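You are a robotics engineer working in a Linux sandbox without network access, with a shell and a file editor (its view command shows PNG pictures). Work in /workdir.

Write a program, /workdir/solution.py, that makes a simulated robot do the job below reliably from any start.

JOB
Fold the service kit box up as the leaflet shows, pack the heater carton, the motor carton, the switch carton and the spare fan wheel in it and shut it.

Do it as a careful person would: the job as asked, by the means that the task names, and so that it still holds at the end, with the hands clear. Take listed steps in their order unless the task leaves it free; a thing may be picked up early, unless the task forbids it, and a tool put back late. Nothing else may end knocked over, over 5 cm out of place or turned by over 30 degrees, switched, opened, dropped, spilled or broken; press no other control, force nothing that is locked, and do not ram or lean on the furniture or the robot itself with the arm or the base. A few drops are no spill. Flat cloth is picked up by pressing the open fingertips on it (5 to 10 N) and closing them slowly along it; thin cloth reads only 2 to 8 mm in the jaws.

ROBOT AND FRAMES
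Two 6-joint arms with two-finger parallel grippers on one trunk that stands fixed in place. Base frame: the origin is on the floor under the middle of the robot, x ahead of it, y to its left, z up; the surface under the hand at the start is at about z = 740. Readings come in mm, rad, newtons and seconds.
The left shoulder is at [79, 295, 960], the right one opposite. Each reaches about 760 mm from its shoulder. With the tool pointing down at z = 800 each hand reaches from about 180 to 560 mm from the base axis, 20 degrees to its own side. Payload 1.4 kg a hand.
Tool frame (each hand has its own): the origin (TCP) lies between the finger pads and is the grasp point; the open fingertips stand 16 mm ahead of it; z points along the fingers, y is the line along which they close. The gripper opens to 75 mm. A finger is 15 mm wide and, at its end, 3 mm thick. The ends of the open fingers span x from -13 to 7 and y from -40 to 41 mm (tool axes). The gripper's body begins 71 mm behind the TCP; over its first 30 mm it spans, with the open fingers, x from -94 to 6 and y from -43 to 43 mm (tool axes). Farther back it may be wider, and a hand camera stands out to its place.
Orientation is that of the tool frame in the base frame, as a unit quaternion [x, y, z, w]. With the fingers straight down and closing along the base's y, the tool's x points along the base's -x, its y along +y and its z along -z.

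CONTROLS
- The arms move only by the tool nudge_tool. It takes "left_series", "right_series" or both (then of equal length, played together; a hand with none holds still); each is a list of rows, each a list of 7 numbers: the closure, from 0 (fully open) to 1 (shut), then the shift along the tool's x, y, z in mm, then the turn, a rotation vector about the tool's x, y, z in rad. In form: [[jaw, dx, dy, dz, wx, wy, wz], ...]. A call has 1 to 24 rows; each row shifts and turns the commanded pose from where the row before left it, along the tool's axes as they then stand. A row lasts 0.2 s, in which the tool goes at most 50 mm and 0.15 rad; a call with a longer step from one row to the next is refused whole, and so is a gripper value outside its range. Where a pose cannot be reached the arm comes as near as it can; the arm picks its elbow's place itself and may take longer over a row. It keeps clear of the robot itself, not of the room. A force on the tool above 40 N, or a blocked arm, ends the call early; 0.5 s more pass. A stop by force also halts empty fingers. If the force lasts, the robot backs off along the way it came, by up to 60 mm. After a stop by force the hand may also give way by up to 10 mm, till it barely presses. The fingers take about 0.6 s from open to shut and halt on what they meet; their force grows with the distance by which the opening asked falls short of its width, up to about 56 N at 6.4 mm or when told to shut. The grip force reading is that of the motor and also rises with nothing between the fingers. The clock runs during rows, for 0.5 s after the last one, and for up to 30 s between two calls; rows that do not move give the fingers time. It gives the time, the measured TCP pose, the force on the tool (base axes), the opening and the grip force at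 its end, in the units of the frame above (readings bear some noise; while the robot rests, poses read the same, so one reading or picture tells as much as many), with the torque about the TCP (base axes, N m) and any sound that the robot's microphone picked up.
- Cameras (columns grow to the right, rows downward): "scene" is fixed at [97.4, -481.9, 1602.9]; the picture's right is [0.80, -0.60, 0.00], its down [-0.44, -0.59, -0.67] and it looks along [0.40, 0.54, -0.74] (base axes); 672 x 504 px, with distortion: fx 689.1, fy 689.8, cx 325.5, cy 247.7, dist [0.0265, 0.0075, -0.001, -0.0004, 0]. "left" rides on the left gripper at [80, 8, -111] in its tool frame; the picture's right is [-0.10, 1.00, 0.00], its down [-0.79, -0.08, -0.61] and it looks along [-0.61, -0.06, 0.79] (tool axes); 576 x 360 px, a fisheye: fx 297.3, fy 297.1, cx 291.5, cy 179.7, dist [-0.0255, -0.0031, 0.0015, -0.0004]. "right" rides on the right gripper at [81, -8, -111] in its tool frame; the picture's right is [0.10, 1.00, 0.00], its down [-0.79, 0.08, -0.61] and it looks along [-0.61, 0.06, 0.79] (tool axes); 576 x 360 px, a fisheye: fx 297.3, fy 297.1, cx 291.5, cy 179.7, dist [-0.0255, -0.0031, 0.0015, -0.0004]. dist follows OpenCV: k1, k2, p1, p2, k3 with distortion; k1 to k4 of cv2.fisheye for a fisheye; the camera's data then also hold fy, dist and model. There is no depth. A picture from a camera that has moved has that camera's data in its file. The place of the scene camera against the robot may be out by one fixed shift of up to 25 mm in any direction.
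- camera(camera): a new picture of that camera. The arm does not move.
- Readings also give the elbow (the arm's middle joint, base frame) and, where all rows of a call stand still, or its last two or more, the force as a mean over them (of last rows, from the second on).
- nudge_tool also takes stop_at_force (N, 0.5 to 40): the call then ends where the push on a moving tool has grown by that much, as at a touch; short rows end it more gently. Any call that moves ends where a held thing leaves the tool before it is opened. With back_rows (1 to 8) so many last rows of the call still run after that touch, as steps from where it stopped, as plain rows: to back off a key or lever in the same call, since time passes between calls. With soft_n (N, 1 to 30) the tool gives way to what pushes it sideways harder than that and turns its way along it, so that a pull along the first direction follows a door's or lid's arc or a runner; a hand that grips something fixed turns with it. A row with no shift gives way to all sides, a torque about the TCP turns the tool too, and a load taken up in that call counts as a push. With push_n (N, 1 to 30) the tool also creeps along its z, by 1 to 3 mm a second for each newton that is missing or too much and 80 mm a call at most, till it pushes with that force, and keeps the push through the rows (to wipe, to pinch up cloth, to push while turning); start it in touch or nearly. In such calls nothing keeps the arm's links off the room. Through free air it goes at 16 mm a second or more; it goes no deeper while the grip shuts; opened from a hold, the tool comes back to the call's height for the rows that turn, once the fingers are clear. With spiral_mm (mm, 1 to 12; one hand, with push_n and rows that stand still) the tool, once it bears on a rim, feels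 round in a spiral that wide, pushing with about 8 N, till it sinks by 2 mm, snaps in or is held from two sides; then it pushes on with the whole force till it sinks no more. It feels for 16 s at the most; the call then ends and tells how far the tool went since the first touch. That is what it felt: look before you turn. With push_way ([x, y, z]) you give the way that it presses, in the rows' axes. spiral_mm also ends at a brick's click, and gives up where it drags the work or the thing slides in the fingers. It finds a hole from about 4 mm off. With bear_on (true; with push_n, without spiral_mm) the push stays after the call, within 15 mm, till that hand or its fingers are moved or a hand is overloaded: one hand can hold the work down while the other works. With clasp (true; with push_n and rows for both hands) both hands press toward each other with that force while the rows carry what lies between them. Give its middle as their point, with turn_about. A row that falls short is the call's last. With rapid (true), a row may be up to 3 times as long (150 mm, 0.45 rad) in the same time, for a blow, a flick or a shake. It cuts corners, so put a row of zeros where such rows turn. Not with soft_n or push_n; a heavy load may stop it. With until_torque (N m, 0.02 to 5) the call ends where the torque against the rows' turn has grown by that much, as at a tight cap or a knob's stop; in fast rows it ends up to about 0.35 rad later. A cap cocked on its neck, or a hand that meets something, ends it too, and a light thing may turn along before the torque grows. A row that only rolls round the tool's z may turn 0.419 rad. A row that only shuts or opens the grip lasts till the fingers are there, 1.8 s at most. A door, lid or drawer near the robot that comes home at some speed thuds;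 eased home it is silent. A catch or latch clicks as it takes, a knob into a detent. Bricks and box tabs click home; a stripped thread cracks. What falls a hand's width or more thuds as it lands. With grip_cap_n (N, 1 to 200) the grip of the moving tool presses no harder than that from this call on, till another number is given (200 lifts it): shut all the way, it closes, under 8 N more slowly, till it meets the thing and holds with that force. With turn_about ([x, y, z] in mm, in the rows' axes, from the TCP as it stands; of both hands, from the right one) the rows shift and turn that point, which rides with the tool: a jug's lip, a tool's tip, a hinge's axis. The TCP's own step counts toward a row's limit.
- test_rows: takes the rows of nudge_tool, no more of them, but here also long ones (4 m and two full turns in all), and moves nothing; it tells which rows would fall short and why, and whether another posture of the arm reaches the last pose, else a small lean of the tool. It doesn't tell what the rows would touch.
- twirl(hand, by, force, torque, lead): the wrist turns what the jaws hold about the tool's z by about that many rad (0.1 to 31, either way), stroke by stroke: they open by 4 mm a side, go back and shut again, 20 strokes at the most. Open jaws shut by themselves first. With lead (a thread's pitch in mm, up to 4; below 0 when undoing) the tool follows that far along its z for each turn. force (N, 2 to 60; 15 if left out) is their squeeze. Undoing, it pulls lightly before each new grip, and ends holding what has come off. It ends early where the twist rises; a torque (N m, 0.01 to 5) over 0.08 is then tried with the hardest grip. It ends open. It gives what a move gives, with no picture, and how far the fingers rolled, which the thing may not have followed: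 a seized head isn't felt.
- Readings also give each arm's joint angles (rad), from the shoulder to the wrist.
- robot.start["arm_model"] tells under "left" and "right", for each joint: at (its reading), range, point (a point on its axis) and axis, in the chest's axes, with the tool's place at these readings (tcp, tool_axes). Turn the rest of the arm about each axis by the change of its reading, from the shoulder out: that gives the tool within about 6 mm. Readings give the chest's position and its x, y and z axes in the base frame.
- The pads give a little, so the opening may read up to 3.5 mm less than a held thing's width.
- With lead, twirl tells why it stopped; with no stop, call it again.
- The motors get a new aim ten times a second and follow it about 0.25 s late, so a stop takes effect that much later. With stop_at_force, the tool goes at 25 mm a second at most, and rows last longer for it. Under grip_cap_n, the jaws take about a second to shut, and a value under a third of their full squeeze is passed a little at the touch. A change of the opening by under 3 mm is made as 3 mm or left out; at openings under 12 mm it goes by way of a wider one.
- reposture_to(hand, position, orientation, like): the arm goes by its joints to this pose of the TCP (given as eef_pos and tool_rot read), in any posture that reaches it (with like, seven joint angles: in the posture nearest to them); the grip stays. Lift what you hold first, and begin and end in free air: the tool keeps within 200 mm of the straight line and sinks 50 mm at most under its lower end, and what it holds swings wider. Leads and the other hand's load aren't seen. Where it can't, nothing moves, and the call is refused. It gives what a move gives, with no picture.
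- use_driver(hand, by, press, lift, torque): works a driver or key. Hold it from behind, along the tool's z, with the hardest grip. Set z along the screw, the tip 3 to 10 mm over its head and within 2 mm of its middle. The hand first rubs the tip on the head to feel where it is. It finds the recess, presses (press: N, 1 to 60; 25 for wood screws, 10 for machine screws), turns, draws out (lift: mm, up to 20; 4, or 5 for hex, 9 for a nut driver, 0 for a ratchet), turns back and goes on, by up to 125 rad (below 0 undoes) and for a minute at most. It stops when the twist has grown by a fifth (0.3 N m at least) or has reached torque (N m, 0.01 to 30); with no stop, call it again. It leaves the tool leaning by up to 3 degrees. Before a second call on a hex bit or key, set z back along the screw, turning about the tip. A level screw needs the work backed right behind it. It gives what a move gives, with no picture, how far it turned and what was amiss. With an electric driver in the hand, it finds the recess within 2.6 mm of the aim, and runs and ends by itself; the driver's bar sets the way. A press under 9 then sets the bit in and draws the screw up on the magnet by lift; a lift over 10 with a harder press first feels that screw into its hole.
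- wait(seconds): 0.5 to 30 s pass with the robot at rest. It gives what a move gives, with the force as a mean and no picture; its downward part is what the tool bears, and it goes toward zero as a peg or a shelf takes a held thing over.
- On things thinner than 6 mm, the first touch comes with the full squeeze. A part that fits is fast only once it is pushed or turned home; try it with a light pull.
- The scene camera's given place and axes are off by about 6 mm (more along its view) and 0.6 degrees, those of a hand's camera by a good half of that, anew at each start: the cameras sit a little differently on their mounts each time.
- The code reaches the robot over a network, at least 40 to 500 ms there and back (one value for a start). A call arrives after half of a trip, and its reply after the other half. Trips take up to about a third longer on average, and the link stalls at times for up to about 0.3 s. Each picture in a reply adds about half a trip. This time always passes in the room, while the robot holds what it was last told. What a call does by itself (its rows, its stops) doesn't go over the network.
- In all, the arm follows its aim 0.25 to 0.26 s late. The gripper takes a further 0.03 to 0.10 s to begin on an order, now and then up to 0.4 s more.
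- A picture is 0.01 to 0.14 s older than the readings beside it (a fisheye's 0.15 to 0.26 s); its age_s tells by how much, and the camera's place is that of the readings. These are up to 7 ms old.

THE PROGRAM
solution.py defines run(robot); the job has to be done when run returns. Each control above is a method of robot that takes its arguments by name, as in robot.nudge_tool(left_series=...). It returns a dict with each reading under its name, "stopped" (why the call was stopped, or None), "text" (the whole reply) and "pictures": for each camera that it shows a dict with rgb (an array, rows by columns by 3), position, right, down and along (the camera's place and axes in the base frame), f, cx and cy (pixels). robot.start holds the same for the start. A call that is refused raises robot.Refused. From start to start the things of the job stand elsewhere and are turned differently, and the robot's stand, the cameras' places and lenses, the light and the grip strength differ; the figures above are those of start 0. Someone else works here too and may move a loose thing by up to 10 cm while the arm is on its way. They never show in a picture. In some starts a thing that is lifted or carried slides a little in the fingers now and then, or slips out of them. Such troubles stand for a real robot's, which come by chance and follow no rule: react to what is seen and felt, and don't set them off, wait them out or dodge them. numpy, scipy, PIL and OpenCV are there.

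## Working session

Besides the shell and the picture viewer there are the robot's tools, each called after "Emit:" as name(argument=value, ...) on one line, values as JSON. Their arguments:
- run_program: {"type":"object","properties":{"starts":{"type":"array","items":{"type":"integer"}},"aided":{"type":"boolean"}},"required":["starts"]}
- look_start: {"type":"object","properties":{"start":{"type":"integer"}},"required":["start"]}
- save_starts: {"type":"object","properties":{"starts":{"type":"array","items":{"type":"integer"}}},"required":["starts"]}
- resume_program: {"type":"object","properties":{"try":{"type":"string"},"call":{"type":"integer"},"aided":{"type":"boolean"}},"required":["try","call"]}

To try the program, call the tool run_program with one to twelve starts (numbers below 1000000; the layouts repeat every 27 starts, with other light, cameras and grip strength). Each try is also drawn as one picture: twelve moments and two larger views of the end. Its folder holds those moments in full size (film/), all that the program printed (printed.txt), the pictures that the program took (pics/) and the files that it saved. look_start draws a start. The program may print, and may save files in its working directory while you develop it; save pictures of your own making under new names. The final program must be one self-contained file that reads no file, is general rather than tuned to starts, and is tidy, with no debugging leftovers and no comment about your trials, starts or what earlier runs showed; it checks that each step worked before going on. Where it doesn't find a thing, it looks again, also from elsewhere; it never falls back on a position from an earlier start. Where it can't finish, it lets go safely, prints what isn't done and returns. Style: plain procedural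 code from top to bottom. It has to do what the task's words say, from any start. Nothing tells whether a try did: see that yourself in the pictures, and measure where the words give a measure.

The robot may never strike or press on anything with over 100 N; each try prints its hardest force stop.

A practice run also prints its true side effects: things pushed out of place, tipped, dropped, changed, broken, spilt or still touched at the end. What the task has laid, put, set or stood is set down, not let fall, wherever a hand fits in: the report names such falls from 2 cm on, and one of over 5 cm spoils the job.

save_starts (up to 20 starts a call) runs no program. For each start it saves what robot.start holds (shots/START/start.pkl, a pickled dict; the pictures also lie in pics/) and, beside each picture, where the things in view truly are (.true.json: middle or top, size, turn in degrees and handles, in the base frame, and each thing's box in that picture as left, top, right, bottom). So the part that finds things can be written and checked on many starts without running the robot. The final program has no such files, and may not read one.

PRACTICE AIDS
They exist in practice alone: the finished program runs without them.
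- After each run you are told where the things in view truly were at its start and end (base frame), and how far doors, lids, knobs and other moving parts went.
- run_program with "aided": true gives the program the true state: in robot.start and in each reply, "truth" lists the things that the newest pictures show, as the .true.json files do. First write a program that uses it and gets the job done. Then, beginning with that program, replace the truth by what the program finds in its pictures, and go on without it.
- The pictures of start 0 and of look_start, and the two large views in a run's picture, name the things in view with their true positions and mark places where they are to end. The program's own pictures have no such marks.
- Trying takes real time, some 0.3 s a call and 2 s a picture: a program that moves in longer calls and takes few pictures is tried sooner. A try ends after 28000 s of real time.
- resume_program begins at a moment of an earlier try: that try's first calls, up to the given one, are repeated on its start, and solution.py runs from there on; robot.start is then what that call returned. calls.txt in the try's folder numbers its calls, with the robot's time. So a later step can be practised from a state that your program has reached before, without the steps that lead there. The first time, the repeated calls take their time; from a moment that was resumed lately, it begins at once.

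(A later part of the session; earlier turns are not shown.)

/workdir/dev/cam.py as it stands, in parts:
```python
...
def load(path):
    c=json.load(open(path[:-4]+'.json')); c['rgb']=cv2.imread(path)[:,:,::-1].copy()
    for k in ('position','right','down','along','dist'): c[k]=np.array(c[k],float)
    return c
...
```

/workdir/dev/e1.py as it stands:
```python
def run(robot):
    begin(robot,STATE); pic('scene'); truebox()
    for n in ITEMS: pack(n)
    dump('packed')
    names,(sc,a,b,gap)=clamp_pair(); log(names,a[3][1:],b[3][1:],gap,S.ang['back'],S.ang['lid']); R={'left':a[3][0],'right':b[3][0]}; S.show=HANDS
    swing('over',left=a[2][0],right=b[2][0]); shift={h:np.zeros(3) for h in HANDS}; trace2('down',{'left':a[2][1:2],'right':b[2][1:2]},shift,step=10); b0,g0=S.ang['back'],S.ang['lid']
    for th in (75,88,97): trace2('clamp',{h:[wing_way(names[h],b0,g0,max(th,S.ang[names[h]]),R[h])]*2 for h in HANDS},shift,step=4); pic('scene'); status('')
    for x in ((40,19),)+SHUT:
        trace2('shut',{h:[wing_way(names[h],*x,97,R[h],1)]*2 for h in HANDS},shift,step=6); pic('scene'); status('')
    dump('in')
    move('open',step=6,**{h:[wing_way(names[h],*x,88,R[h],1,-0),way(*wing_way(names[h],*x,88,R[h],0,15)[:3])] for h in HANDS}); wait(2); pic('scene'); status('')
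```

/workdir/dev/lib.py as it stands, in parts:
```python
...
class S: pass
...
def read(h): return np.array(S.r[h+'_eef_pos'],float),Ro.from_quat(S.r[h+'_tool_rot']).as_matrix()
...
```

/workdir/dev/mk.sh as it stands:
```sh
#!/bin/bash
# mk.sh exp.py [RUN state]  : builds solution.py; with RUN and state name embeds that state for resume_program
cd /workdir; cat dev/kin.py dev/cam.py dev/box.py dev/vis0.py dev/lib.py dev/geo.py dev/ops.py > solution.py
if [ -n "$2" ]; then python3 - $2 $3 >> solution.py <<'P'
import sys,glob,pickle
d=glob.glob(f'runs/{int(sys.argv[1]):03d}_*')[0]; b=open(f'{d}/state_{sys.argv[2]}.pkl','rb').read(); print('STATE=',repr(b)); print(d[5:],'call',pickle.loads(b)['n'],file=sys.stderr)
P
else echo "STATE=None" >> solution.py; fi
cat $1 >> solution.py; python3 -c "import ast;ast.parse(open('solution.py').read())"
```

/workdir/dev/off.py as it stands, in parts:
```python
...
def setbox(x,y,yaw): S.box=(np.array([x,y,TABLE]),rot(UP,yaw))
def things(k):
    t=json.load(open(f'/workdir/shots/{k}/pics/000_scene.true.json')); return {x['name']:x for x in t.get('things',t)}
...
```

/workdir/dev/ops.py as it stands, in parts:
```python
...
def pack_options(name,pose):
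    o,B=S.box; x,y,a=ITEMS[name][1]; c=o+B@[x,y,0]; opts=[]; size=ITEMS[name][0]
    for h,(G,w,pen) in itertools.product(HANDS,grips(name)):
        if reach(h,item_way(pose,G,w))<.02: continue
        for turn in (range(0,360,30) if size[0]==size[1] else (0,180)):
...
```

```bash
cd /workdir; sed -n 191,378p dev/ops.py
```

```text
    at=lambda k,dz:way(o+(o1-o)*k+rot(UP,d*k+1e-9)@(p-o)+UP*dz,rot(UP,d*k+1e-9)@R,0)
    move('carry',step=12,**{h:[at(k,2) for k in np.linspace(0,1,5)]+[at(1,0)]*2})
def lid_holds():
    return sorted(sum([holds(h,[((x,y,3),0.02*(y<118)) for x in (-55,0,55) for y in ((135,165,200) if S.tipped else (30,95,135,200))],skip=('floor','lid','back')) for h in HANDS],[]),key=lambda o:-o[0])

def box_pose(): o,B=S.box; return np.array([o[0],o[1],np.degrees(np.arctan2(B[1,0],B[0,0]))%360])
def placed(pose): return np.array([pose[0],pose[1],TABLE]),rot(UP,pose[2]+1e-9)
def tip_way(pose,x,R0,a,w,P=0,back=0):
    o,B=placed(pose); c=np.array([x,69,1.5]); T=rot(-EX,a+1e-9); R=B@T@R0
    return way(o+B@(c+T@[0,-134.5,24])-(16+back)*R[:,2],R,w,-UP*P,o+B@c)
def tip_options(h,stations):
    opts=[]
    for x,l,f in itertools.product((-55,0,55),range(-40,41,8),(1,-1)):
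        R0=upright('inner',l,f); ways=[tip_way(stations[0][0],x,R0,stations[0][1],30,0,60)]+[tip_way(p,x,R0,a,9,8) for p,a in stations]
        if card_gap(hand_points(tip_way(stations[0][0],x,R0,stations[0][1],30)),S.ang,('front','top','inner','fearR','fearL'))>8: opts.append((h,ways,abs(l)/1000,(x,R0)))
    return ranked(opts,-.1)
def tip_tray(h,stations):
    o=tip_options(h,stations)[0]; x,R0=o[3]; log('tip',round(o[0],2),x); P=lambda st,*a:tip_way(st[0],x,R0,st[1],*a); S.show=(h,); first=stations[0]; last=stations[-1]
    swing('over',**{h:P(first,36,0,60)}); move('down',step=12,**{h:P(first,36)}); move('grip',**{h:[P(first,0)]*3})
    for (p0,a0),(p1,a1) in zip(stations,stations[1:]):
        move('tip',step=12,turn=.09,**{h:[P((p0+(p1-p0)*k,a0+(a1-a0)*k),0,8*min(1,(a0+(a1-a0)*k)/30)) for k in np.linspace(0,1,5)[1:]]}); pic(h); status('')
    move('free',step=12,**{h:[P(last,0),P(last,20),P(last,36)]}); move('out',step=12,**{h:P(last,36,0,60)}); pic(h); status('')
def iron_ways(name,at,side,roll,far=178,most=32):
    c,ax,out,L=hinge(name); f=S.ang[name]
    def P(th,k=0,gap=0,E=0):
        R=rot(ax,np.interp(th,[70,110,150],[-5,most/3,most] if abs(roll)<50 else [10,most*.6,most])+1e-9)@rot(out,side+1e-9)@rot(UP,roll+1e-9)@frame(-UP,out)
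        r=np.interp(th,[70,150,178],[15,17,23]); N=torque(name,th)*1000/np.interp(th,[140,165],[L,r])*min(1,(th-f)/(th-.6*(th-14)))
        return push_way(name,{**S.ang,'back':E,'lid':0,name:th},(np.array([*at,0])+out*r)[:2],R,N*k,gap)
    E=S.ang['back']; first=P(f,0,12,E); last=P(95,0,14,8)
    return [lifted(first,65),first,P(f,0,0,E*.7),P(f,0,0,E*.35),P(f)],[P(th,1) for th in np.linspace(f,far,9)],[P(155,.5),P(135,.3,1),P(115,.1,4),last,lifted(last,60)]
def iron_options(name,spots,hands=HANDS):
    opts=[]
    for h,at,side,(roll,most) in itertools.product(hands,spots,(-20,-10,0,10,20),[(r,m) for r in (-30,0,30) for m in (32,24)]+[(r,m) for r in (-105,-90,90,105) for m in (50,44)]):
        a,b,d=iron_ways(name,at,side,roll,most=most); opts.append((h,[a[0],b[0],b[5],b[-1]],abs(side)/200+(abs(roll)/300+(32-most)/150 if abs(roll)<50 else .03+(50-most)/150),(at,side,roll,178,most)))
    return [o for o in ranked(opts)[:40] if min(card_gap(hand_points(t),S.ang,(name,'lid')) for t in o[2])>5 and min(hand_points(t)[HAND[:,2]<-45,2].min() for t in o[2])>TABLE+8]
def iron(h,name,*shape):
    a,b,d=iron_ways(name,*shape); S.show=HANDS
    swing('over',**{h:a[0]}); move('down',step=12,**{h:a[1:]}); S.show=(h,); pic(h); status('')
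    for part in (b[:3],b[3:5],b[5:7],b[7:]+b[-1:]): move('iron',step=8,turn=.08,**{h:part}); pic(h); status('')
    move('back',step=12,**{h:d}); pic(h); truebox(); status('')
def tray_grip(h,x,R0,a):
    P=lambda *k:tip_way(box_pose(),x,R0,a,*k); S.show=(h,)
    swing('over',**{h:P(36,0,60)}); move('down',step=12,**{h:P(36)}); move('grip',grip_cap_n=22,**{h:[P(0)]*6})
def tray_move(h,x,R0,start,end,P=0):
    (p0,a0),(p1,a1)=start,end; S.show=(h,)
    move('tip',step=12,turn=.09,**{h:[tip_way(p0+(p1-p0)*k,x,R0,a0+(a1-a0)*k,0,3) for k in np.linspace(0,1,5)[1:]]+[tip_way(p1,x,R0,a1,0,P)]*2}); S.box=placed(p1); S.ang['back']=a1
def tray_free(h,x,R0,a):
    P=lambda *k:tip_way(box_pose(),x,R0,a,*k)
    move('free',step=12,**{h:[P(0),P(20),P(36)]}); move('out',step=12,**{h:P(36,0,60)})
def twist_way(name,at,R0,th,w,P=0,r=22,back=0):
    c,ax,out,L=hinge(name); c=np.array([*at,1.5]); T=rot(ax,th-90+1e-9); R=T@R0
    return inbox(c+T@UP*r-(16+back)*R[:,2],R,w,-UP*P,c)
def twist_options(name,spots,hands=HANDS):
    opts=[]
    for h,at,l,f,far in itertools.product(hands,spots,range(-24,25,8),(1,-1),(155,148,140)):
        P=lambda *a,**k:twist_way(name,at,upright(name,l,f),*a,**k)
        opts.append((h,[P(80,40,back=60),P(80,40),P(120,3,4),P(far,3,4)],abs(l)/200+(155-far)/60,(at,upright(name,l,f),far)))
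    return [o for o in ranked(opts)[:60] if min(card_gap(hand_points(t),S.ang,(name,'lid','back','flap')) for t in o[2])>-1]
def twist(h,name,at,R0,far):
    P=lambda *a,**k:twist_way(name,at,R0,*a,**k); S.show=(h,); f=S.ang[name]
    swing('over',**{h:P(f+8,40,back=60)}); move('down',step=12,**{h:P(f+8,40)}); move('grip',grip_cap_n=25,**{h:[P(f+8,0)]*5})
    move('twist',step=12,turn=.09,**{h:[P(105,0,4),P(130,0,5),P(far,0,6),P(far,0,6)]}); pic(h); status('')
    move('back',step=12,turn=.1,**{h:[P(130,0,4),P(90,0,2),P(90,34),P(90,34)]}); move('out',step=12,**{h:P(90,34,back=60)}); pic(h); truebox(); status('')
def lid_way(be,ga,s,lean,side,roll,N=0,gap=0,x=0):
    R=rot(EX,-lean+1e-9)@rot(EY,side+1e-9)@rot(UP,roll+1e-9)@frame(-UP,EX)
    return push_way('lid',{**S.ang,'back':be,'lid':ga},(x,118+s),R,N,gap)
def lid_ways(*shape):
    E,ga=S.ang['back'],S.ang['lid']; P=lambda *a,**k:lid_way(*a[:4],*shape,*a[4:],**k); t=P(E,ga,121,52,0,0); t=way(t[0]+UP*max(0,TABLE+6-(t[0]+16*t[1][:,2])[2]),*t[1:3]); first=way(t[0]+S.box[1]@[0,22,2],*t[1:3])
    return [lifted(first,70),first,t],[P(E+8,ga,114,52,1),P(28,5,108,48,1),P(48,10,102,38,1),P(65,18,98,28,1),P(76,20,70,24,2),P(88,25,48,22,3)],[P(90,35,44,18,3.5),P(90,45,44,15,4),P(90,55,46,12,4.5),P(90,65,52,8,4.5),P(90,73,62,4,4.5),P(90,82,75,0,4.5),P(90,90,90,0,8)]
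def lid_options(h):
    opts=[]
    for side,roll in itertools.product((-20,-10,0,10,20),(0,180)):
        a,b,c=lid_ways(side,roll); opts.append((h,[a[0],a[1],b[1],b[-1],c[2],c[-1]],abs(side)/200,(side,roll)))
    return ranked(opts)
def stop_options(h):
    opts=[]
    for lean,side,roll in itertools.product((25,35),(-20,0,20),(0,180,90)):
        R=rot(EX,lean)@rot(EY,side+1e-9)@rot(UP,roll+1e-9)@frame(-UP,EX); P=lambda y,z,F=0:btip([0,-76-y,2+z],R,0,-UP*F)
        opts.append((h,[P(12,80),P(12,10),P(0,0,8)],abs(side)/200+(35-lean)/300,0))
    return ranked(opts)
def lid_load(b,g,s,bmax,shape,lean,extra=0,gap=0):
    tl=.377*np.radians(g-.62*max(0,g-15)+4); tb=.39*np.radians(b-.62*max(0,bmax-15)+(4 if b>=bmax else -3))
    N=tl/s*1000; T=(tb*1000-N*(s+49*np.cos(np.radians(g))))/(49*max(.3,np.sin(np.radians(g)))); T=np.clip(T,-.5*N,.5*N)
    R=rot(EX,-lean+1e-9)@rot(EY,shape[0]+1e-9)@rot(UP,shape[1]+1e-9)@frame(-UP,EX)
    return push_way('lid',{**S.ang,'back':b,'lid':g},(0,118+s),R,N+extra,gap,rot(EX,b+g)@EY*T)
def rim_options(h,P=15):
    opts=[]
    for lean,side,roll in itertools.product((28,36),(-20,0,20),(0,180)):
        R=rot(EX,lean)@rot(EY,side+1e-9)@rot(UP,roll+1e-9)@frame(-UP,EX); W=lambda z,F=0:btip([0,-66,54+z],R,0,unit([0,.15,-1])*F)
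        opts.append((h,[W(60),W(8),W(0),W(0,P)],abs(side)/200+(36-lean)/300,0))
    return ranked(opts)
def fork_way(shape,w,back=0,dy=0,dz=0):
    lean,side,flip=shape; R=rot(EX,lean)@rot(EY,side+1e-9)@frame(-UP,EX*flip); c=np.array([0,-64.5+dy,38.+dz])
    return btip(c-back*R[:,2],R,w)
def fork_options(h):
    return ranked([(h,[fork_way(sh,45,70),fork_way(sh,45),fork_way(sh,21)],abs(sh[1])/200,sh) for sh in itertools.product((30,),(-20,-10,0,10,20),(1,-1))])
def homed():
    for h in HANDS: S.want[h]=home(h); S.cmd[h]=command(h,home(h)); S.jaw[h]=0.
SP={'wingL':[(-82,196),(-82,210)],'wingR':[(82,196),(82,210)],'flap':[(0,246),(35,246),(-35,246)]}
def flap_way(at,R0,b,g,th,w,back=0,F=None):
    Rn,tn=poses({'back':b,'lid':g,'flap':th})['flap']; R=Rn@rot(EX,-90)@R0
    return inbox(tn+Rn@[at[0],246+22,1.5]-(16+back)*R[:,2],R,w,F)
def wall_way(pose,name,y,R0,w,back=0,dz=0):
    o,B=placed(pose); c,ax,out,L=hinge(name); T=rot(ax,S.ang[name]-90+1e-9); R=B@R0
    return way(o+B@(c+[0,y,0]+T@UP*(L-20))+UP*dz-(16+back)*R[:,2],R,w)
def shift_box(goal):
    start=box_pose(); goal=np.array(goal,float); goal[2]=start[2]+(goal[2]-start[2]+180)%360-180; opts=[]
    for h,name,y,l,f in itertools.product(HANDS,('sideL','sideR'),(-20,20),(-20,0,20),(1,-1)):
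        R0=upright(name,l,f); opts.append((h,[wall_way(start,name,y,R0,30,60),wall_way(start,name,y,R0,30),wall_way(goal,name,y,R0,30),wall_way(goal,name,y,R0,30,60)],abs(l)/300,(name,y,R0)))
    _,h,W,d=choose(ranked(opts)); S.show=(h,); log('shift',h,d[:2])
    swing('over',**{h:W[0]}); move('down',step=12,**{h:W[1]}); move('grip',grip_cap_n=200,**{h:[way(*W[1][:2],0)]*3})
    move('carry',step=12,turn=.08,**{h:[wall_way(start+(goal-start)*k,*d,0,0,3) for k in np.linspace(0,1,5)]+[way(*W[2][:2],0)]*2})
    move('free',step=12,**{h:[W[2]]*2+[W[3]]}); S.box=placed(goal); return h
def wing_way(name,b,g,th,R,k=0,gap=0,s=90,d=24,more=0):
    sg=1 if name[-1]=='R' else -1; T=poses({'back':b,'lid':g}); Rn,tn=T['lid']; p=tn+Rn@[0,118+s,1.5+d]; u=p-tn-Rn@[0,118,1.5]; v=p-[0,69,1.5]
    tb=390*np.radians(b-32); tl=380*np.radians(g-max(0,.6*g-15)+7)+more
    F=np.r_[0,np.linalg.solve([[-v[2],v[1]],[-u[2],u[1]]],[tb,tl])]*k/2; r=d/np.sin(np.radians(th))
    return push_way(name,{**S.ang,'back':b,'lid':g,name:th},(sg*(82+r),118+s),R,260*np.radians(th-S.ang[name]+(12 if th>S.ang[name] else 0))/r,gap,F)
SHUT=((48,22),(53,30),(61,36),(70,41),(78,45),(83,50),(86,56),(88,62),(89,67))
def clamp_options(h,name):
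    sg=1 if name[-1]=='R' else -1; opts=[]
    for lean,fore,roll in itertools.product((38,46,54),(-15,0,15,30),range(-180,180,30)):
        R=rot(EY,sg*lean)@rot(EX,fore+1e-9)@rot(UP,roll+1e-9)@frame(-UP,EX); b,g=S.ang['back'],S.ang['lid']; first=wing_way(name,b,g,S.ang[name],R,gap=15)
        opts.append((h,[lifted(first,70),first]+[wing_way(name,*x,97,R,1) for x in SHUT[::4]],abs(46-lean)/200+abs(fore)/300+.3*max(0,sg*R[0,0])+.05*abs(R[0,0]),(R,lean,fore,roll)))
    return [o for o in ranked(opts)[:40] if min(card_gap(hand_points(t)[HAND[:,2]<-15],{**S.ang,'back':x[0],'lid':x[1],'wingL':w,'wingR':w}) for t,x,w in zip(o[2][1:],[(b,g),*SHUT[::4]],(S.ang[name],97,97,97)))>5]
def clamp_pair():
    near=S.box[1][1,0]>0; names={'left':'wingR' if near else 'wingL','right':'wingL' if near else 'wingR'}; O={h:clamp_options(h,names[h])[:25] for h in HANDS}
    B={h:[[swept(h,[t]) for t in o[2]] for o in O[h]] for h in HANDS}; out=[]
    for (a,A),(b,Bb) in itertools.product(zip(O['left'],B['left']),zip(O['right'],B['right'])):
        gap=min(apart(x,y) for x,y in zip(A,Bb)); out.append((min(a[0],b[0],(gap-15)/100)+.2*(a[0]+b[0]),a,b,gap))
    return names,max(out,key=lambda o:o[0]) if out else None
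def trace2(tag,ways,shift,gain=.7,**kw):
    move(tag,**{h:[way(t[0]+shift[h],*t[1:]) for t in w] for h,w in ways.items()},**kw)
    for h,w in ways.items():
        shift[h]=shift[h]+gain*(w[-1][0]-now(h)[0]); shift[h]*=min(1,25/np.linalg.norm(shift[h]))
    log('        | ERR',*[np.round(S.box[1].T@(now(h)[0]-w[-1][0])).astype(int).tolist() for h,w in ways.items()])
ITEMS={'heater carton':((100,34,26),(-20,33,0)),'motor carton':((58,32,26),(-38,-20,0)),'switch carton':((48,28,22),(54,26,90)),'spare fan wheel':((42,42,16),(36,-26,0))}
def item_way(pose,G,w,z=TABLE,back=0,dz=0):
    """G: (height of the grasp, tool axes in the item's frame)"""
    R=rot(UP,pose[2]+1e-9)@G[1]; return way(np.array([pose[0],pose[1],z+G[0]+dz])-back*R[:,2],R,w)
def grips(name):
    size=ITEMS[name][0]; out=[]
    for turn in (range(0,360,30) if size[0]==size[1] else (0,180) if size[0]>60 else (0,90,180,270)):
        for pitch in (-45,-30,-15,0,15,30,45):
            R=rot(UP,turn+1e-9)@rot(EY,pitch+1e-9)@frame(-UP,EX); low=min((R@[x,0,16])[2] for x in (-7,5))
            out.append(((max(size[2]*.35-2,4)-low,R),size[0] if turn%180==90 else size[1],abs(pitch)/300+.03*(turn%180==90)))
    return out
def pack_options(name,pose):
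    o,B=S.box; x,y,a=ITEMS[name][1]; c=o+B@[x,y,0]; opts=[]; size=ITEMS[name][0]
    for h,(G,w,pen) in itertools.product(HANDS,grips(name)):
        if reach(h,item_way(pose,G,w))<.02: continue
        for turn in (range(0,360,30) if size[0]==size[1] else (0,180)):
            goal=(c[0],c[1],box_pose()[2]+a+turn); put=item_way(goal,G,w+6,TABLE+3)
            if abs((B.T@put[1])[0 if size[0]==size[1] else 1,1])>.9: opts.append((h,[item_way(pose,G,min(75,w+30),dz=70),item_way(pose,G,min(75,w+30)),item_way(goal,G,w,dz=80),put],pen,(G,w,goal)))
    return [o for o in ranked(opts)[:60] if card_gap(hand_points(o[2][3]),S.ang,('floor',))>1]
def park_options(name,pose,spots):
    opts=[]
    for h,(G,w,pen) in itertools.product(HANDS,grips(name)):
        if reach(h,item_way(pose,G,w))<.02: continue
        for c,turn in itertools.product(spots,(-40,0,40)):
            goal=(*c,pose[2]+turn); opts.append((h,[item_way(pose,G,min(75,w+30),back=40,dz=35),item_way(pose,G,min(75,w+30)),item_way(goal,G,w,dz=80),item_way(goal,G,w+20)],pen,(G,w,goal)))
    return ranked(opts)
def pack(name,again=1):
    t=S.truth[name]; pose=(t['centre'][0]+2,t['centre'][1]+.8,t['yaw']); opts=pack_options(name,pose); z=TABLE+3*bool(opts)
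    sc,h,W,(G,w,goal)=(opts or park_options(name,pose,[(480,260)]))[0]; S.show=(h,); log(name,h,round(sc,2),w)
    swing('over',**{h:W[0]}); trace('down',h,[lifted(W[1],25),W[1]],step=10); move('grip',grip_cap_n=12,**{h:[way(*S.want[h][:2],0)]*6})
    move('lift',step=15,**{h:item_way(pose,G,0,dz=60,back=30)}); swing('carry',**{h:item_way((400,280*SIDE[h],goal[2]),G,0,dz=150)}); swing('carry',**{h:item_way(goal,G,0,dz=110)})
    trace('put',h,[item_way(goal,G,0,z,dz=d) for d in (60,15,0)],step=8); move('free',**{h:[way(*S.want[h][:2],w+6)]*3}); move('up',step=15,**{h:lifted(W[3],90)}); go_home(h); pic('scene'); truebox(); status('')
    t=S.truth.get(name); log('   ->',t and (np.round(S.box[1].T@(t['centre']-S.box[0]+[2,.8,0])),t['yaw']))
    if not opts and again: pack(name,0)
def corner_way(name,b,g,th,at,a,d,fore=0,flip=1,N=0,F=0,gap=0,out_gap=0):
    """one fingertip on the lid, `a` inside the crease of `name`; the other finger's pad on that panel, `d` below the lid"""
    T=poses({'back':b,'lid':g,name:th}); c,ax,out,L=hinge(name); c=np.array([*at,0.]); (Rl,tl),(Rn,tn)=T['lid'],T[name]
    A=tn+Rn@(c+out*d/np.sin(np.radians(th))-UP*out_gap); B=tl+Rl@(c-out*a-UP*(gap+1.5)); y=unit(A-B); z=unit(-UP-y*(y@-UP)); z=rot(y,fore+1e-9)@z
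    if (z@Rl[:,2])<.1 and name=='flap': z=-z
    R=frame(z,np.cross(y,z)*flip); return inbox((A+B)/2-14*z,R,np.linalg.norm(A-B),Rn[:,2]*N+F,A)
def pin_force(b,g,s,d,more=0):
    Rn,tn=poses({'back':b,'lid':g})['lid']; p=tn+Rn@[0,118+s,1.5+d]; u=p-tn-Rn@[0,118,1.5]; v=p-[0,69,1.5]
    return np.r_[0,np.linalg.solve([[-v[2],v[1]],[-u[2],u[1]]],[390*np.radians(b-32),380*np.radians(g-max(0,.6*g-15)+7)+more])]
def wing_corner(name,b,g,th,shape,k=0,gap=0,out_gap=0,s=92,d=22):
    N=260*np.radians(th-S.ang[name]+(14 if th>S.ang[name] else 0))/d*np.sin(np.radians(th))
    return corner_way(name,b,g,th,(82 if name[-1]=='R' else -82,118+s),shape[2],d,*shape[:2],N,pin_force(b,g,s,d)*k/2,gap,out_gap)
def corner_options(h,name):
    opts=[]; b,g=S.ang['back'],S.ang['lid']; f=S.ang[name]
    for shape in itertools.product((-20,-10,0,10,20),(1,-1),(22,30)):
        first=wing_corner(name,b,g,f,shape,0,10,10)
        opts.append((h,[lifted(first,70),first]+[wing_corner(name,*x,97,shape,1) for x in SHUT[2::3]],abs(shape[0])/300,shape))
    return ranked(opts,-1)
```

```bash
cd /workdir; cat dev/lg.sh dev/off.py; python3 dev/sheet.py 79 4 0.5 film; cat runs/079*/log.txt | tail -12 | cut -c1-220
```

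```text
#!/bin/bash
# lg.sh [extra grep -v words]
X=""; for w in "$@"; do X="$X| $w "; done
cat /workdir/runs/$(ls /workdir/runs | tail -1)/log.txt | grep -v -E " near | home | over | up | hold |\| err|resync| close | ease $X" | awk '{ if ($2 ~ /^[lr]:/) {sub(/.*\|/,"        |"); if (length($0)>12) print} else print }' | sed -E 's/ o0 g4.//g; s/ \| +$//' | cut -c1-160 | tail -${N:-70}
import pickle,glob,sys
for f in ('kin','cam','box','vis0','lib','geo','ops'): exec(open(f'/workdir/dev/{f}.py').read())
S.cal={h:np.zeros(9) for h in HANDS}; S.ang={}; S.tipped=False
def setbox(x,y,yaw): S.box=(np.array([x,y,TABLE]),rot(UP,yaw))
def things(k):
    t=json.load(open(f'/workdir/shots/{k}/pics/000_scene.true.json')); return {x['name']:x for x in t.get('things',t)}
def why(h,t):
    q,res,J=ik(h,*t[:2]); m=np.minimum(q-LO,HI-q); d={**{f'j{i+1}':v for i,v in enumerate(m)},'far':res/100,'body':(min(J[2][0],J[3][0])-165)/200,'table':(hand_points(t)[HAND[:,2]<-45,2].min()-TABLE)/100}
    k=min(d,key=d.get); return f'{k}={d[k]:.2f}'
12 (600, 1280, 3)
#535 put l:[-29,-22,73] e[-2,-1,0] F[0,2,0] o32 g8 |  
        | err [-2, -1, 0] shift [2, 1, 0]
#536 put l:[-28,-20,29] e[-2,-1,0] F[-1,-2,1] o32 g8 |  
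        | err [-1, 0, 0] shift [2, 1, 0]
#537 put l:[-26,-20,14] e[-2,-1,0] F[0,1,0] o32 g8 |  
        | err [0, 0, 0] shift [2, 1, 0]
#538 free l:[-26,-19,14] e[-2,0,0] F[-1,0,0] o38 g0 |  
#539 up l:[-29,-22,100] e[-2,-2,-4] F[0,2,-4] o38 g0 |  
#540 home l:[-327,-65,172] e[2,0,-2] F[-1,1,-2] o75 g0 |  
#541 resync l:[-327,-64,172] e[1,0,-2] F[0,-1,0] o75 g0 |  
#542  l:[-327,-64,172] e[1,0,-2] F[0,-1,0] o75 g0 |  
   -> (array([-39., -18.,  16.]), -90.0)
```

View /workdir/v/s.png

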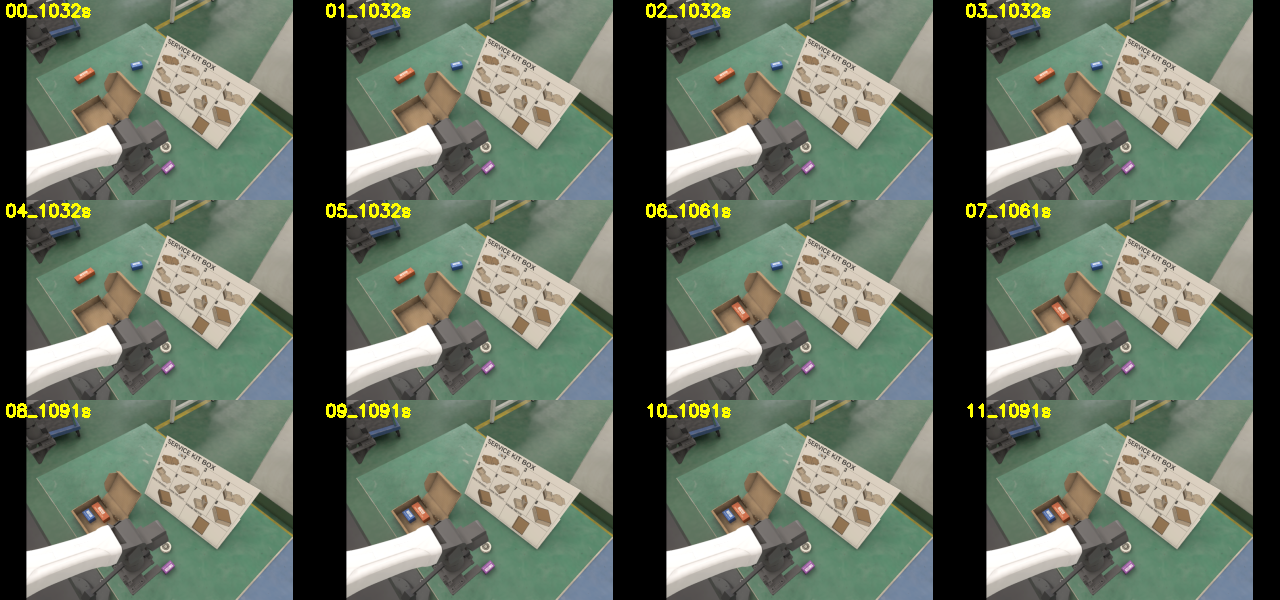

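```bash
cd /workdir; ls v | head -80; python3 - <<'P'
import json
t=json.load(open('/workdir/shots/5/pics/000_scene.true.json'))
for x in t.get('things',t): print({k:v for k,v in x.items() if k not in('box',)})
P
```

```text
a.png
leaf.png
s.png
s1.png
sc0.png
sc1.png
sc2.png
{'name': 'service kit box', 'centre': [423.0, 6.0, 741.0], 'size': [173.0, 138.0, 3.0], 'yaw': 172.0, 'tilt': 0, 'foot_top_z': [740.0, 743.0]}
{'name': 'heater carton', 'centre': [442.0, 275.0, 753.0], 'size': [100.0, 34.0, 26.0], 'yaw': 2.0, 'tilt': 0, 'foot_top_z': [740.0, 766.0]}
{'name': 'service kit box inside', 'top': [422.0, 4.0, 743.0], 'size': [146.0, 101.0], 'yaw': 172.0}
{'name': 'motor carton', 'centre': [692.0, 149.0, 753.0], 'size': [58.0, 32.0, 26.0], 'yaw': -20.0, 'tilt': 0, 'foot_top_z': [740.0, 766.0]}
{'name': 'switch carton', 'centre': [465.0, -357.0, 751.0], 'size': [48.0, 28.0, 22.0], 'yaw': -180.0, 'tilt': 0, 'foot_top_z': [740.0, 762.0]}
{'name': 'spare fan wheel', 'centre': [513.0, -282.0, 748.0], 'size': [42.0, 42.0, 16.0], 'yaw': -163.0, 'tilt': 0, 'foot_top_z': [740.0, 756.0]}
{'name': 'service kit box right side', 'centre': [312.0, 20.0, 741.0], 'moves': 'turns', 'axis': [0.13, 0.99, 0.0], 'pivot': [337.0, 17.0, 741.0], 'now': 0.0, 'shut_open': [90.0, 0.0]}
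{'name': 'service kit box right front ear', 'centre': [325.0, 114.0, 741.0], 'handles': [[332.0, 136.0, 741.0]], 'moves': 'turns', 'axis': [0.99, -0.13, 0.0], 'pivot': [320.0, 85.0, 741.0], 'now': -0.0, 'shut_open': [90.0, 0.0]}
{'name': 'service kit box right lid wing', 'centre': [299.0, -165.0, 741.0], 'handles': [[283.0, -174.0, 741.0]], 'moves': 'turns', 'axis': [0.13, 0.99, 0.0], 'pivot': [318.0, -165.0, 741.0], 'now': 0.0, 'shut_open': [90.0, 0.0]}
{'name': 'service kit box right back ear', 'centre': [300.0, -72.0, 741.0], 'handles': [[302.0, -94.0, 741.0]], 'moves': 'turns', 'axis': [-0.99, 0.13, 0.0], 'pivot': [303.0, -45.0, 741.0], 'now': 0.0, 'shut_open': [90.0, 0.0]}
{'name': 'service kit box lid', 'centre': [399.0, -175.0, 741.0], 'moves': 'turns', 'axis': [-0.99, 0.13, 0.0], 'pivot': [407.0, -112.0, 741.0], 'now': -0.0, 'shut_open': [90.0, 0.0]}
{'name': 'service kit box back wall', 'centre': [410.0, -87.0, 741.0], 'moves': 'turns', 'axis': [-0.99, 0.13, 0.0], 'pivot': [414.0, -63.0, 741.0], 'now': -0.0, 'shut_open': [90.0, 0.0]}
{'name': 'service kit box front wall', 'centre': [435.0, 99.0, 741.0], 'moves': 'turns', 'axis': [0.99, -0.13, 0.0], 'pivot': [432.0, 74.0, 741.0], 'now': -0.0, 'shut_open': [90.0, 0.0]}
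{'name': 'service kit box wall top', 'centre': [439.0, 126.0, 741.0], 'moves': 'turns', 'axis': [0.99, -0.13, 0.0], 'pivot': [438.0, 123.0, 741.0], 'now': -0.0, 'shut_open': [90.0, 0.0]}
{'name': 'service kit box lid flap', 'centre': [388.0, -258.0, 741.0], 'handles': [[386.0, -271.0, 741.0]], 'moves': 'turns', 'axis': [-0.99, 0.13, 0.0], 'pivot': [390.0, -238.0, 741.0], 'now': 0.0, 'shut_open': [90.0, 0.0]}
{'name': 'service kit box inner wall', 'centre': [442.0, 153.0, 741.0], 'handles': [[444.0, 169.0, 741.0]], 'moves': 'turns', 'axis': [0.99, -0.13, 0.0], 'pivot': [439.0, 129.0, 741.0], 'now': -0.0, 'shut_open': [90.0, 0.0]}
```

View /workdir/v/leaf.png

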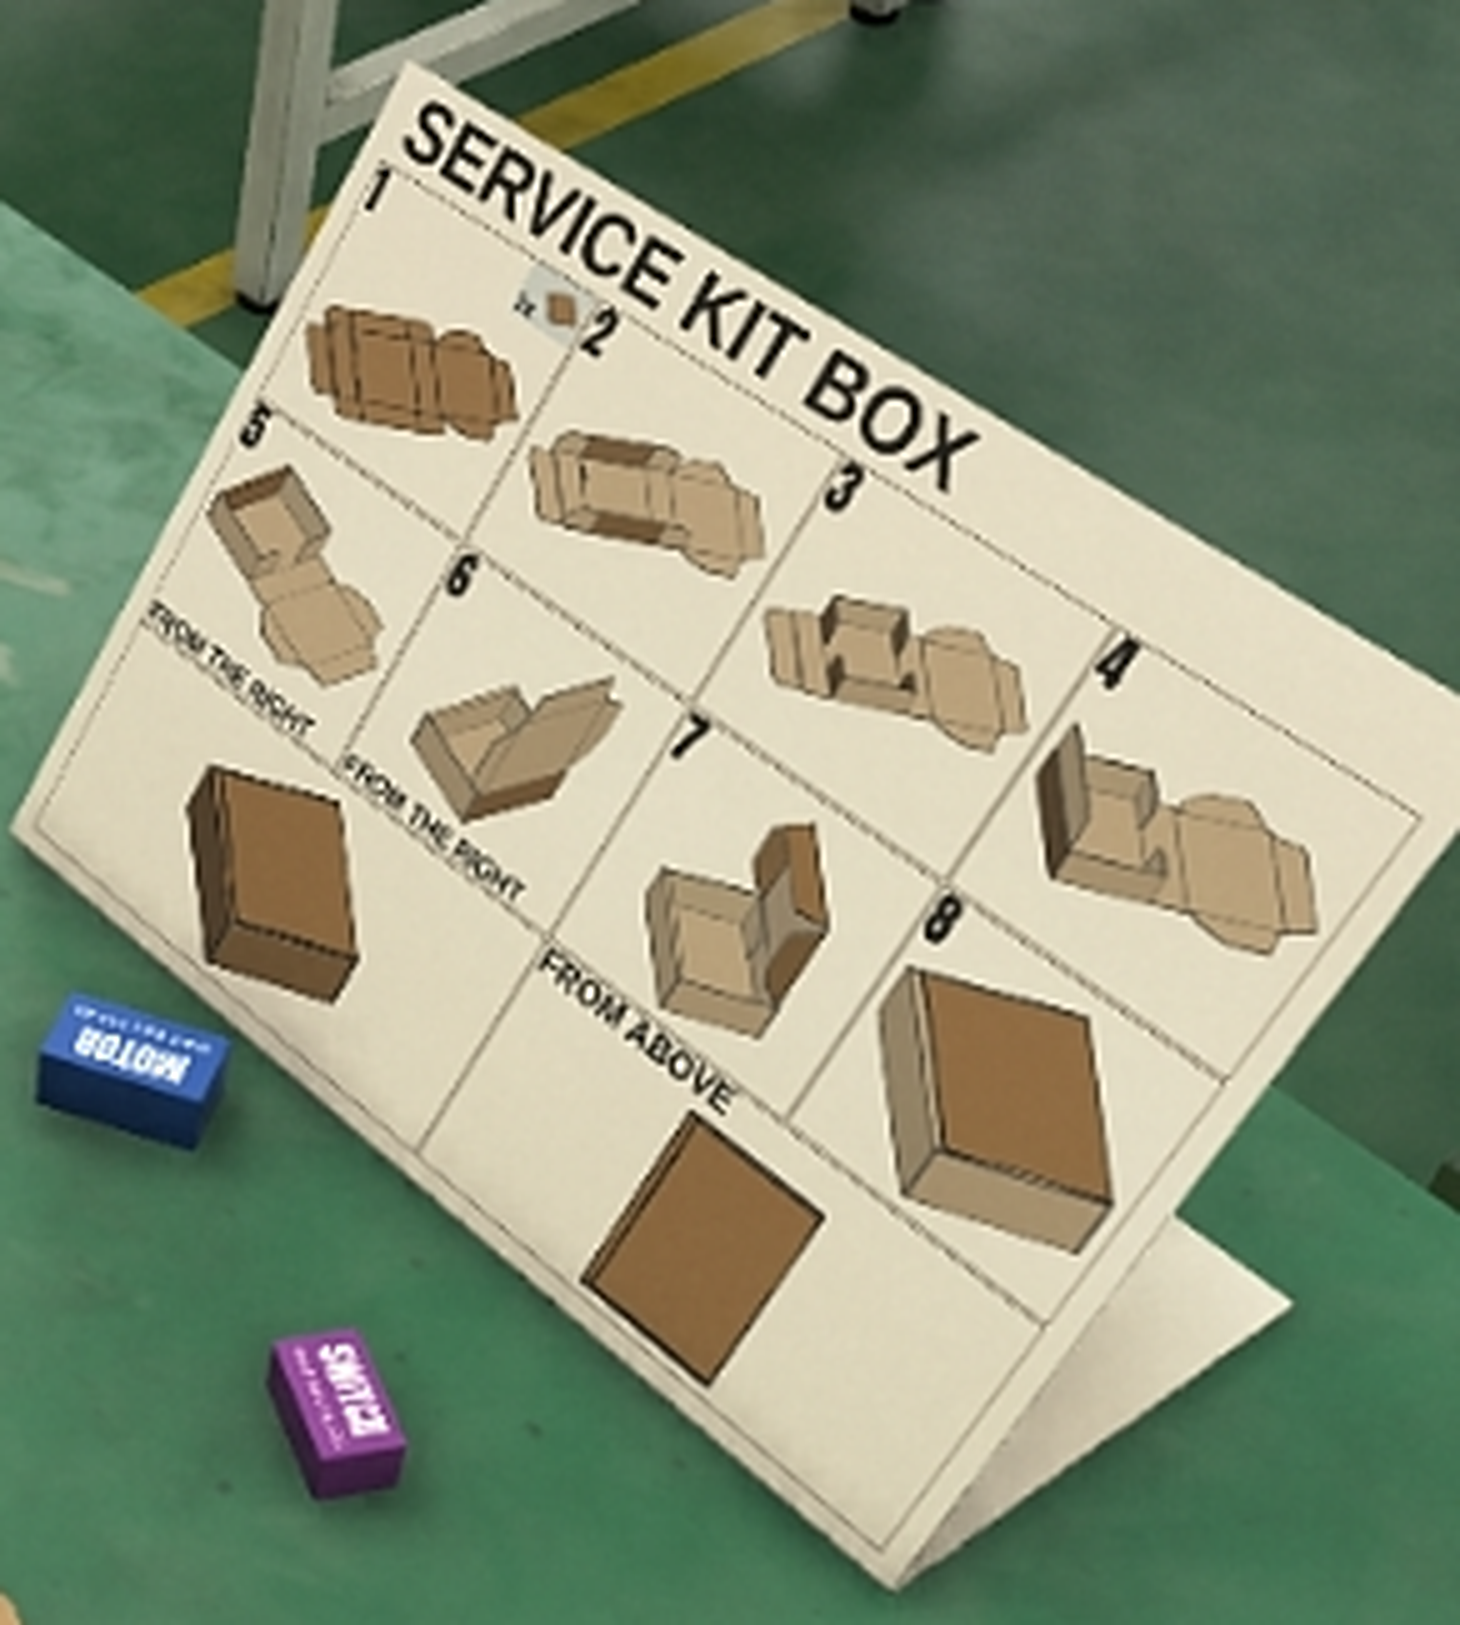

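```bash
cd /workdir; python3 - <<'P'
s=open('dev/ops.py').read()
s=s.replace("(54,26,90)),'spare fan wheel':((42,42,16),(36,-26,0))","(56,12,90)),'spare fan wheel':((42,42,16),(17,-15,0))")
s=s.replace("if abs((B.T@put[1])[0 if size[0]==size[1] else 1,1])>.9:","if abs((B.T@put[1])[1,1])>.9:")
open('dev/ops.py','w').write(s)
P
python3 - <<'P'
exec(open('/workdir/dev/off.py').read())
setbox(362,1,270); S.ang={'sideL':88,'sideR':88,'fearL':90,'fearR':90,'bearL':91,'bearR':91,'front':89,'top':90,'inner':90,'back':33,'lid':18,'flap':78,'wingL':61,'wingR':72}
T=things(5)
for n in ITEMS:
    t=T[n]; o=pack_options(n,(*t['centre'][:2],t['yaw'])); print(n,len(o),o and (round(o[0][0],2),o[0][1]))
P
```

```text
heater carton 3 (0.3, 'left')
motor carton 1 (np.float64(0.02), 'left')
switch carton 12 (0.27, 'right')
spare fan wheel 34 (0.3, 'right')
```

```bash
cd /workdir; dev/mk.sh dev/e1.py 75 turned
```

```text
075_start5 call 511
```

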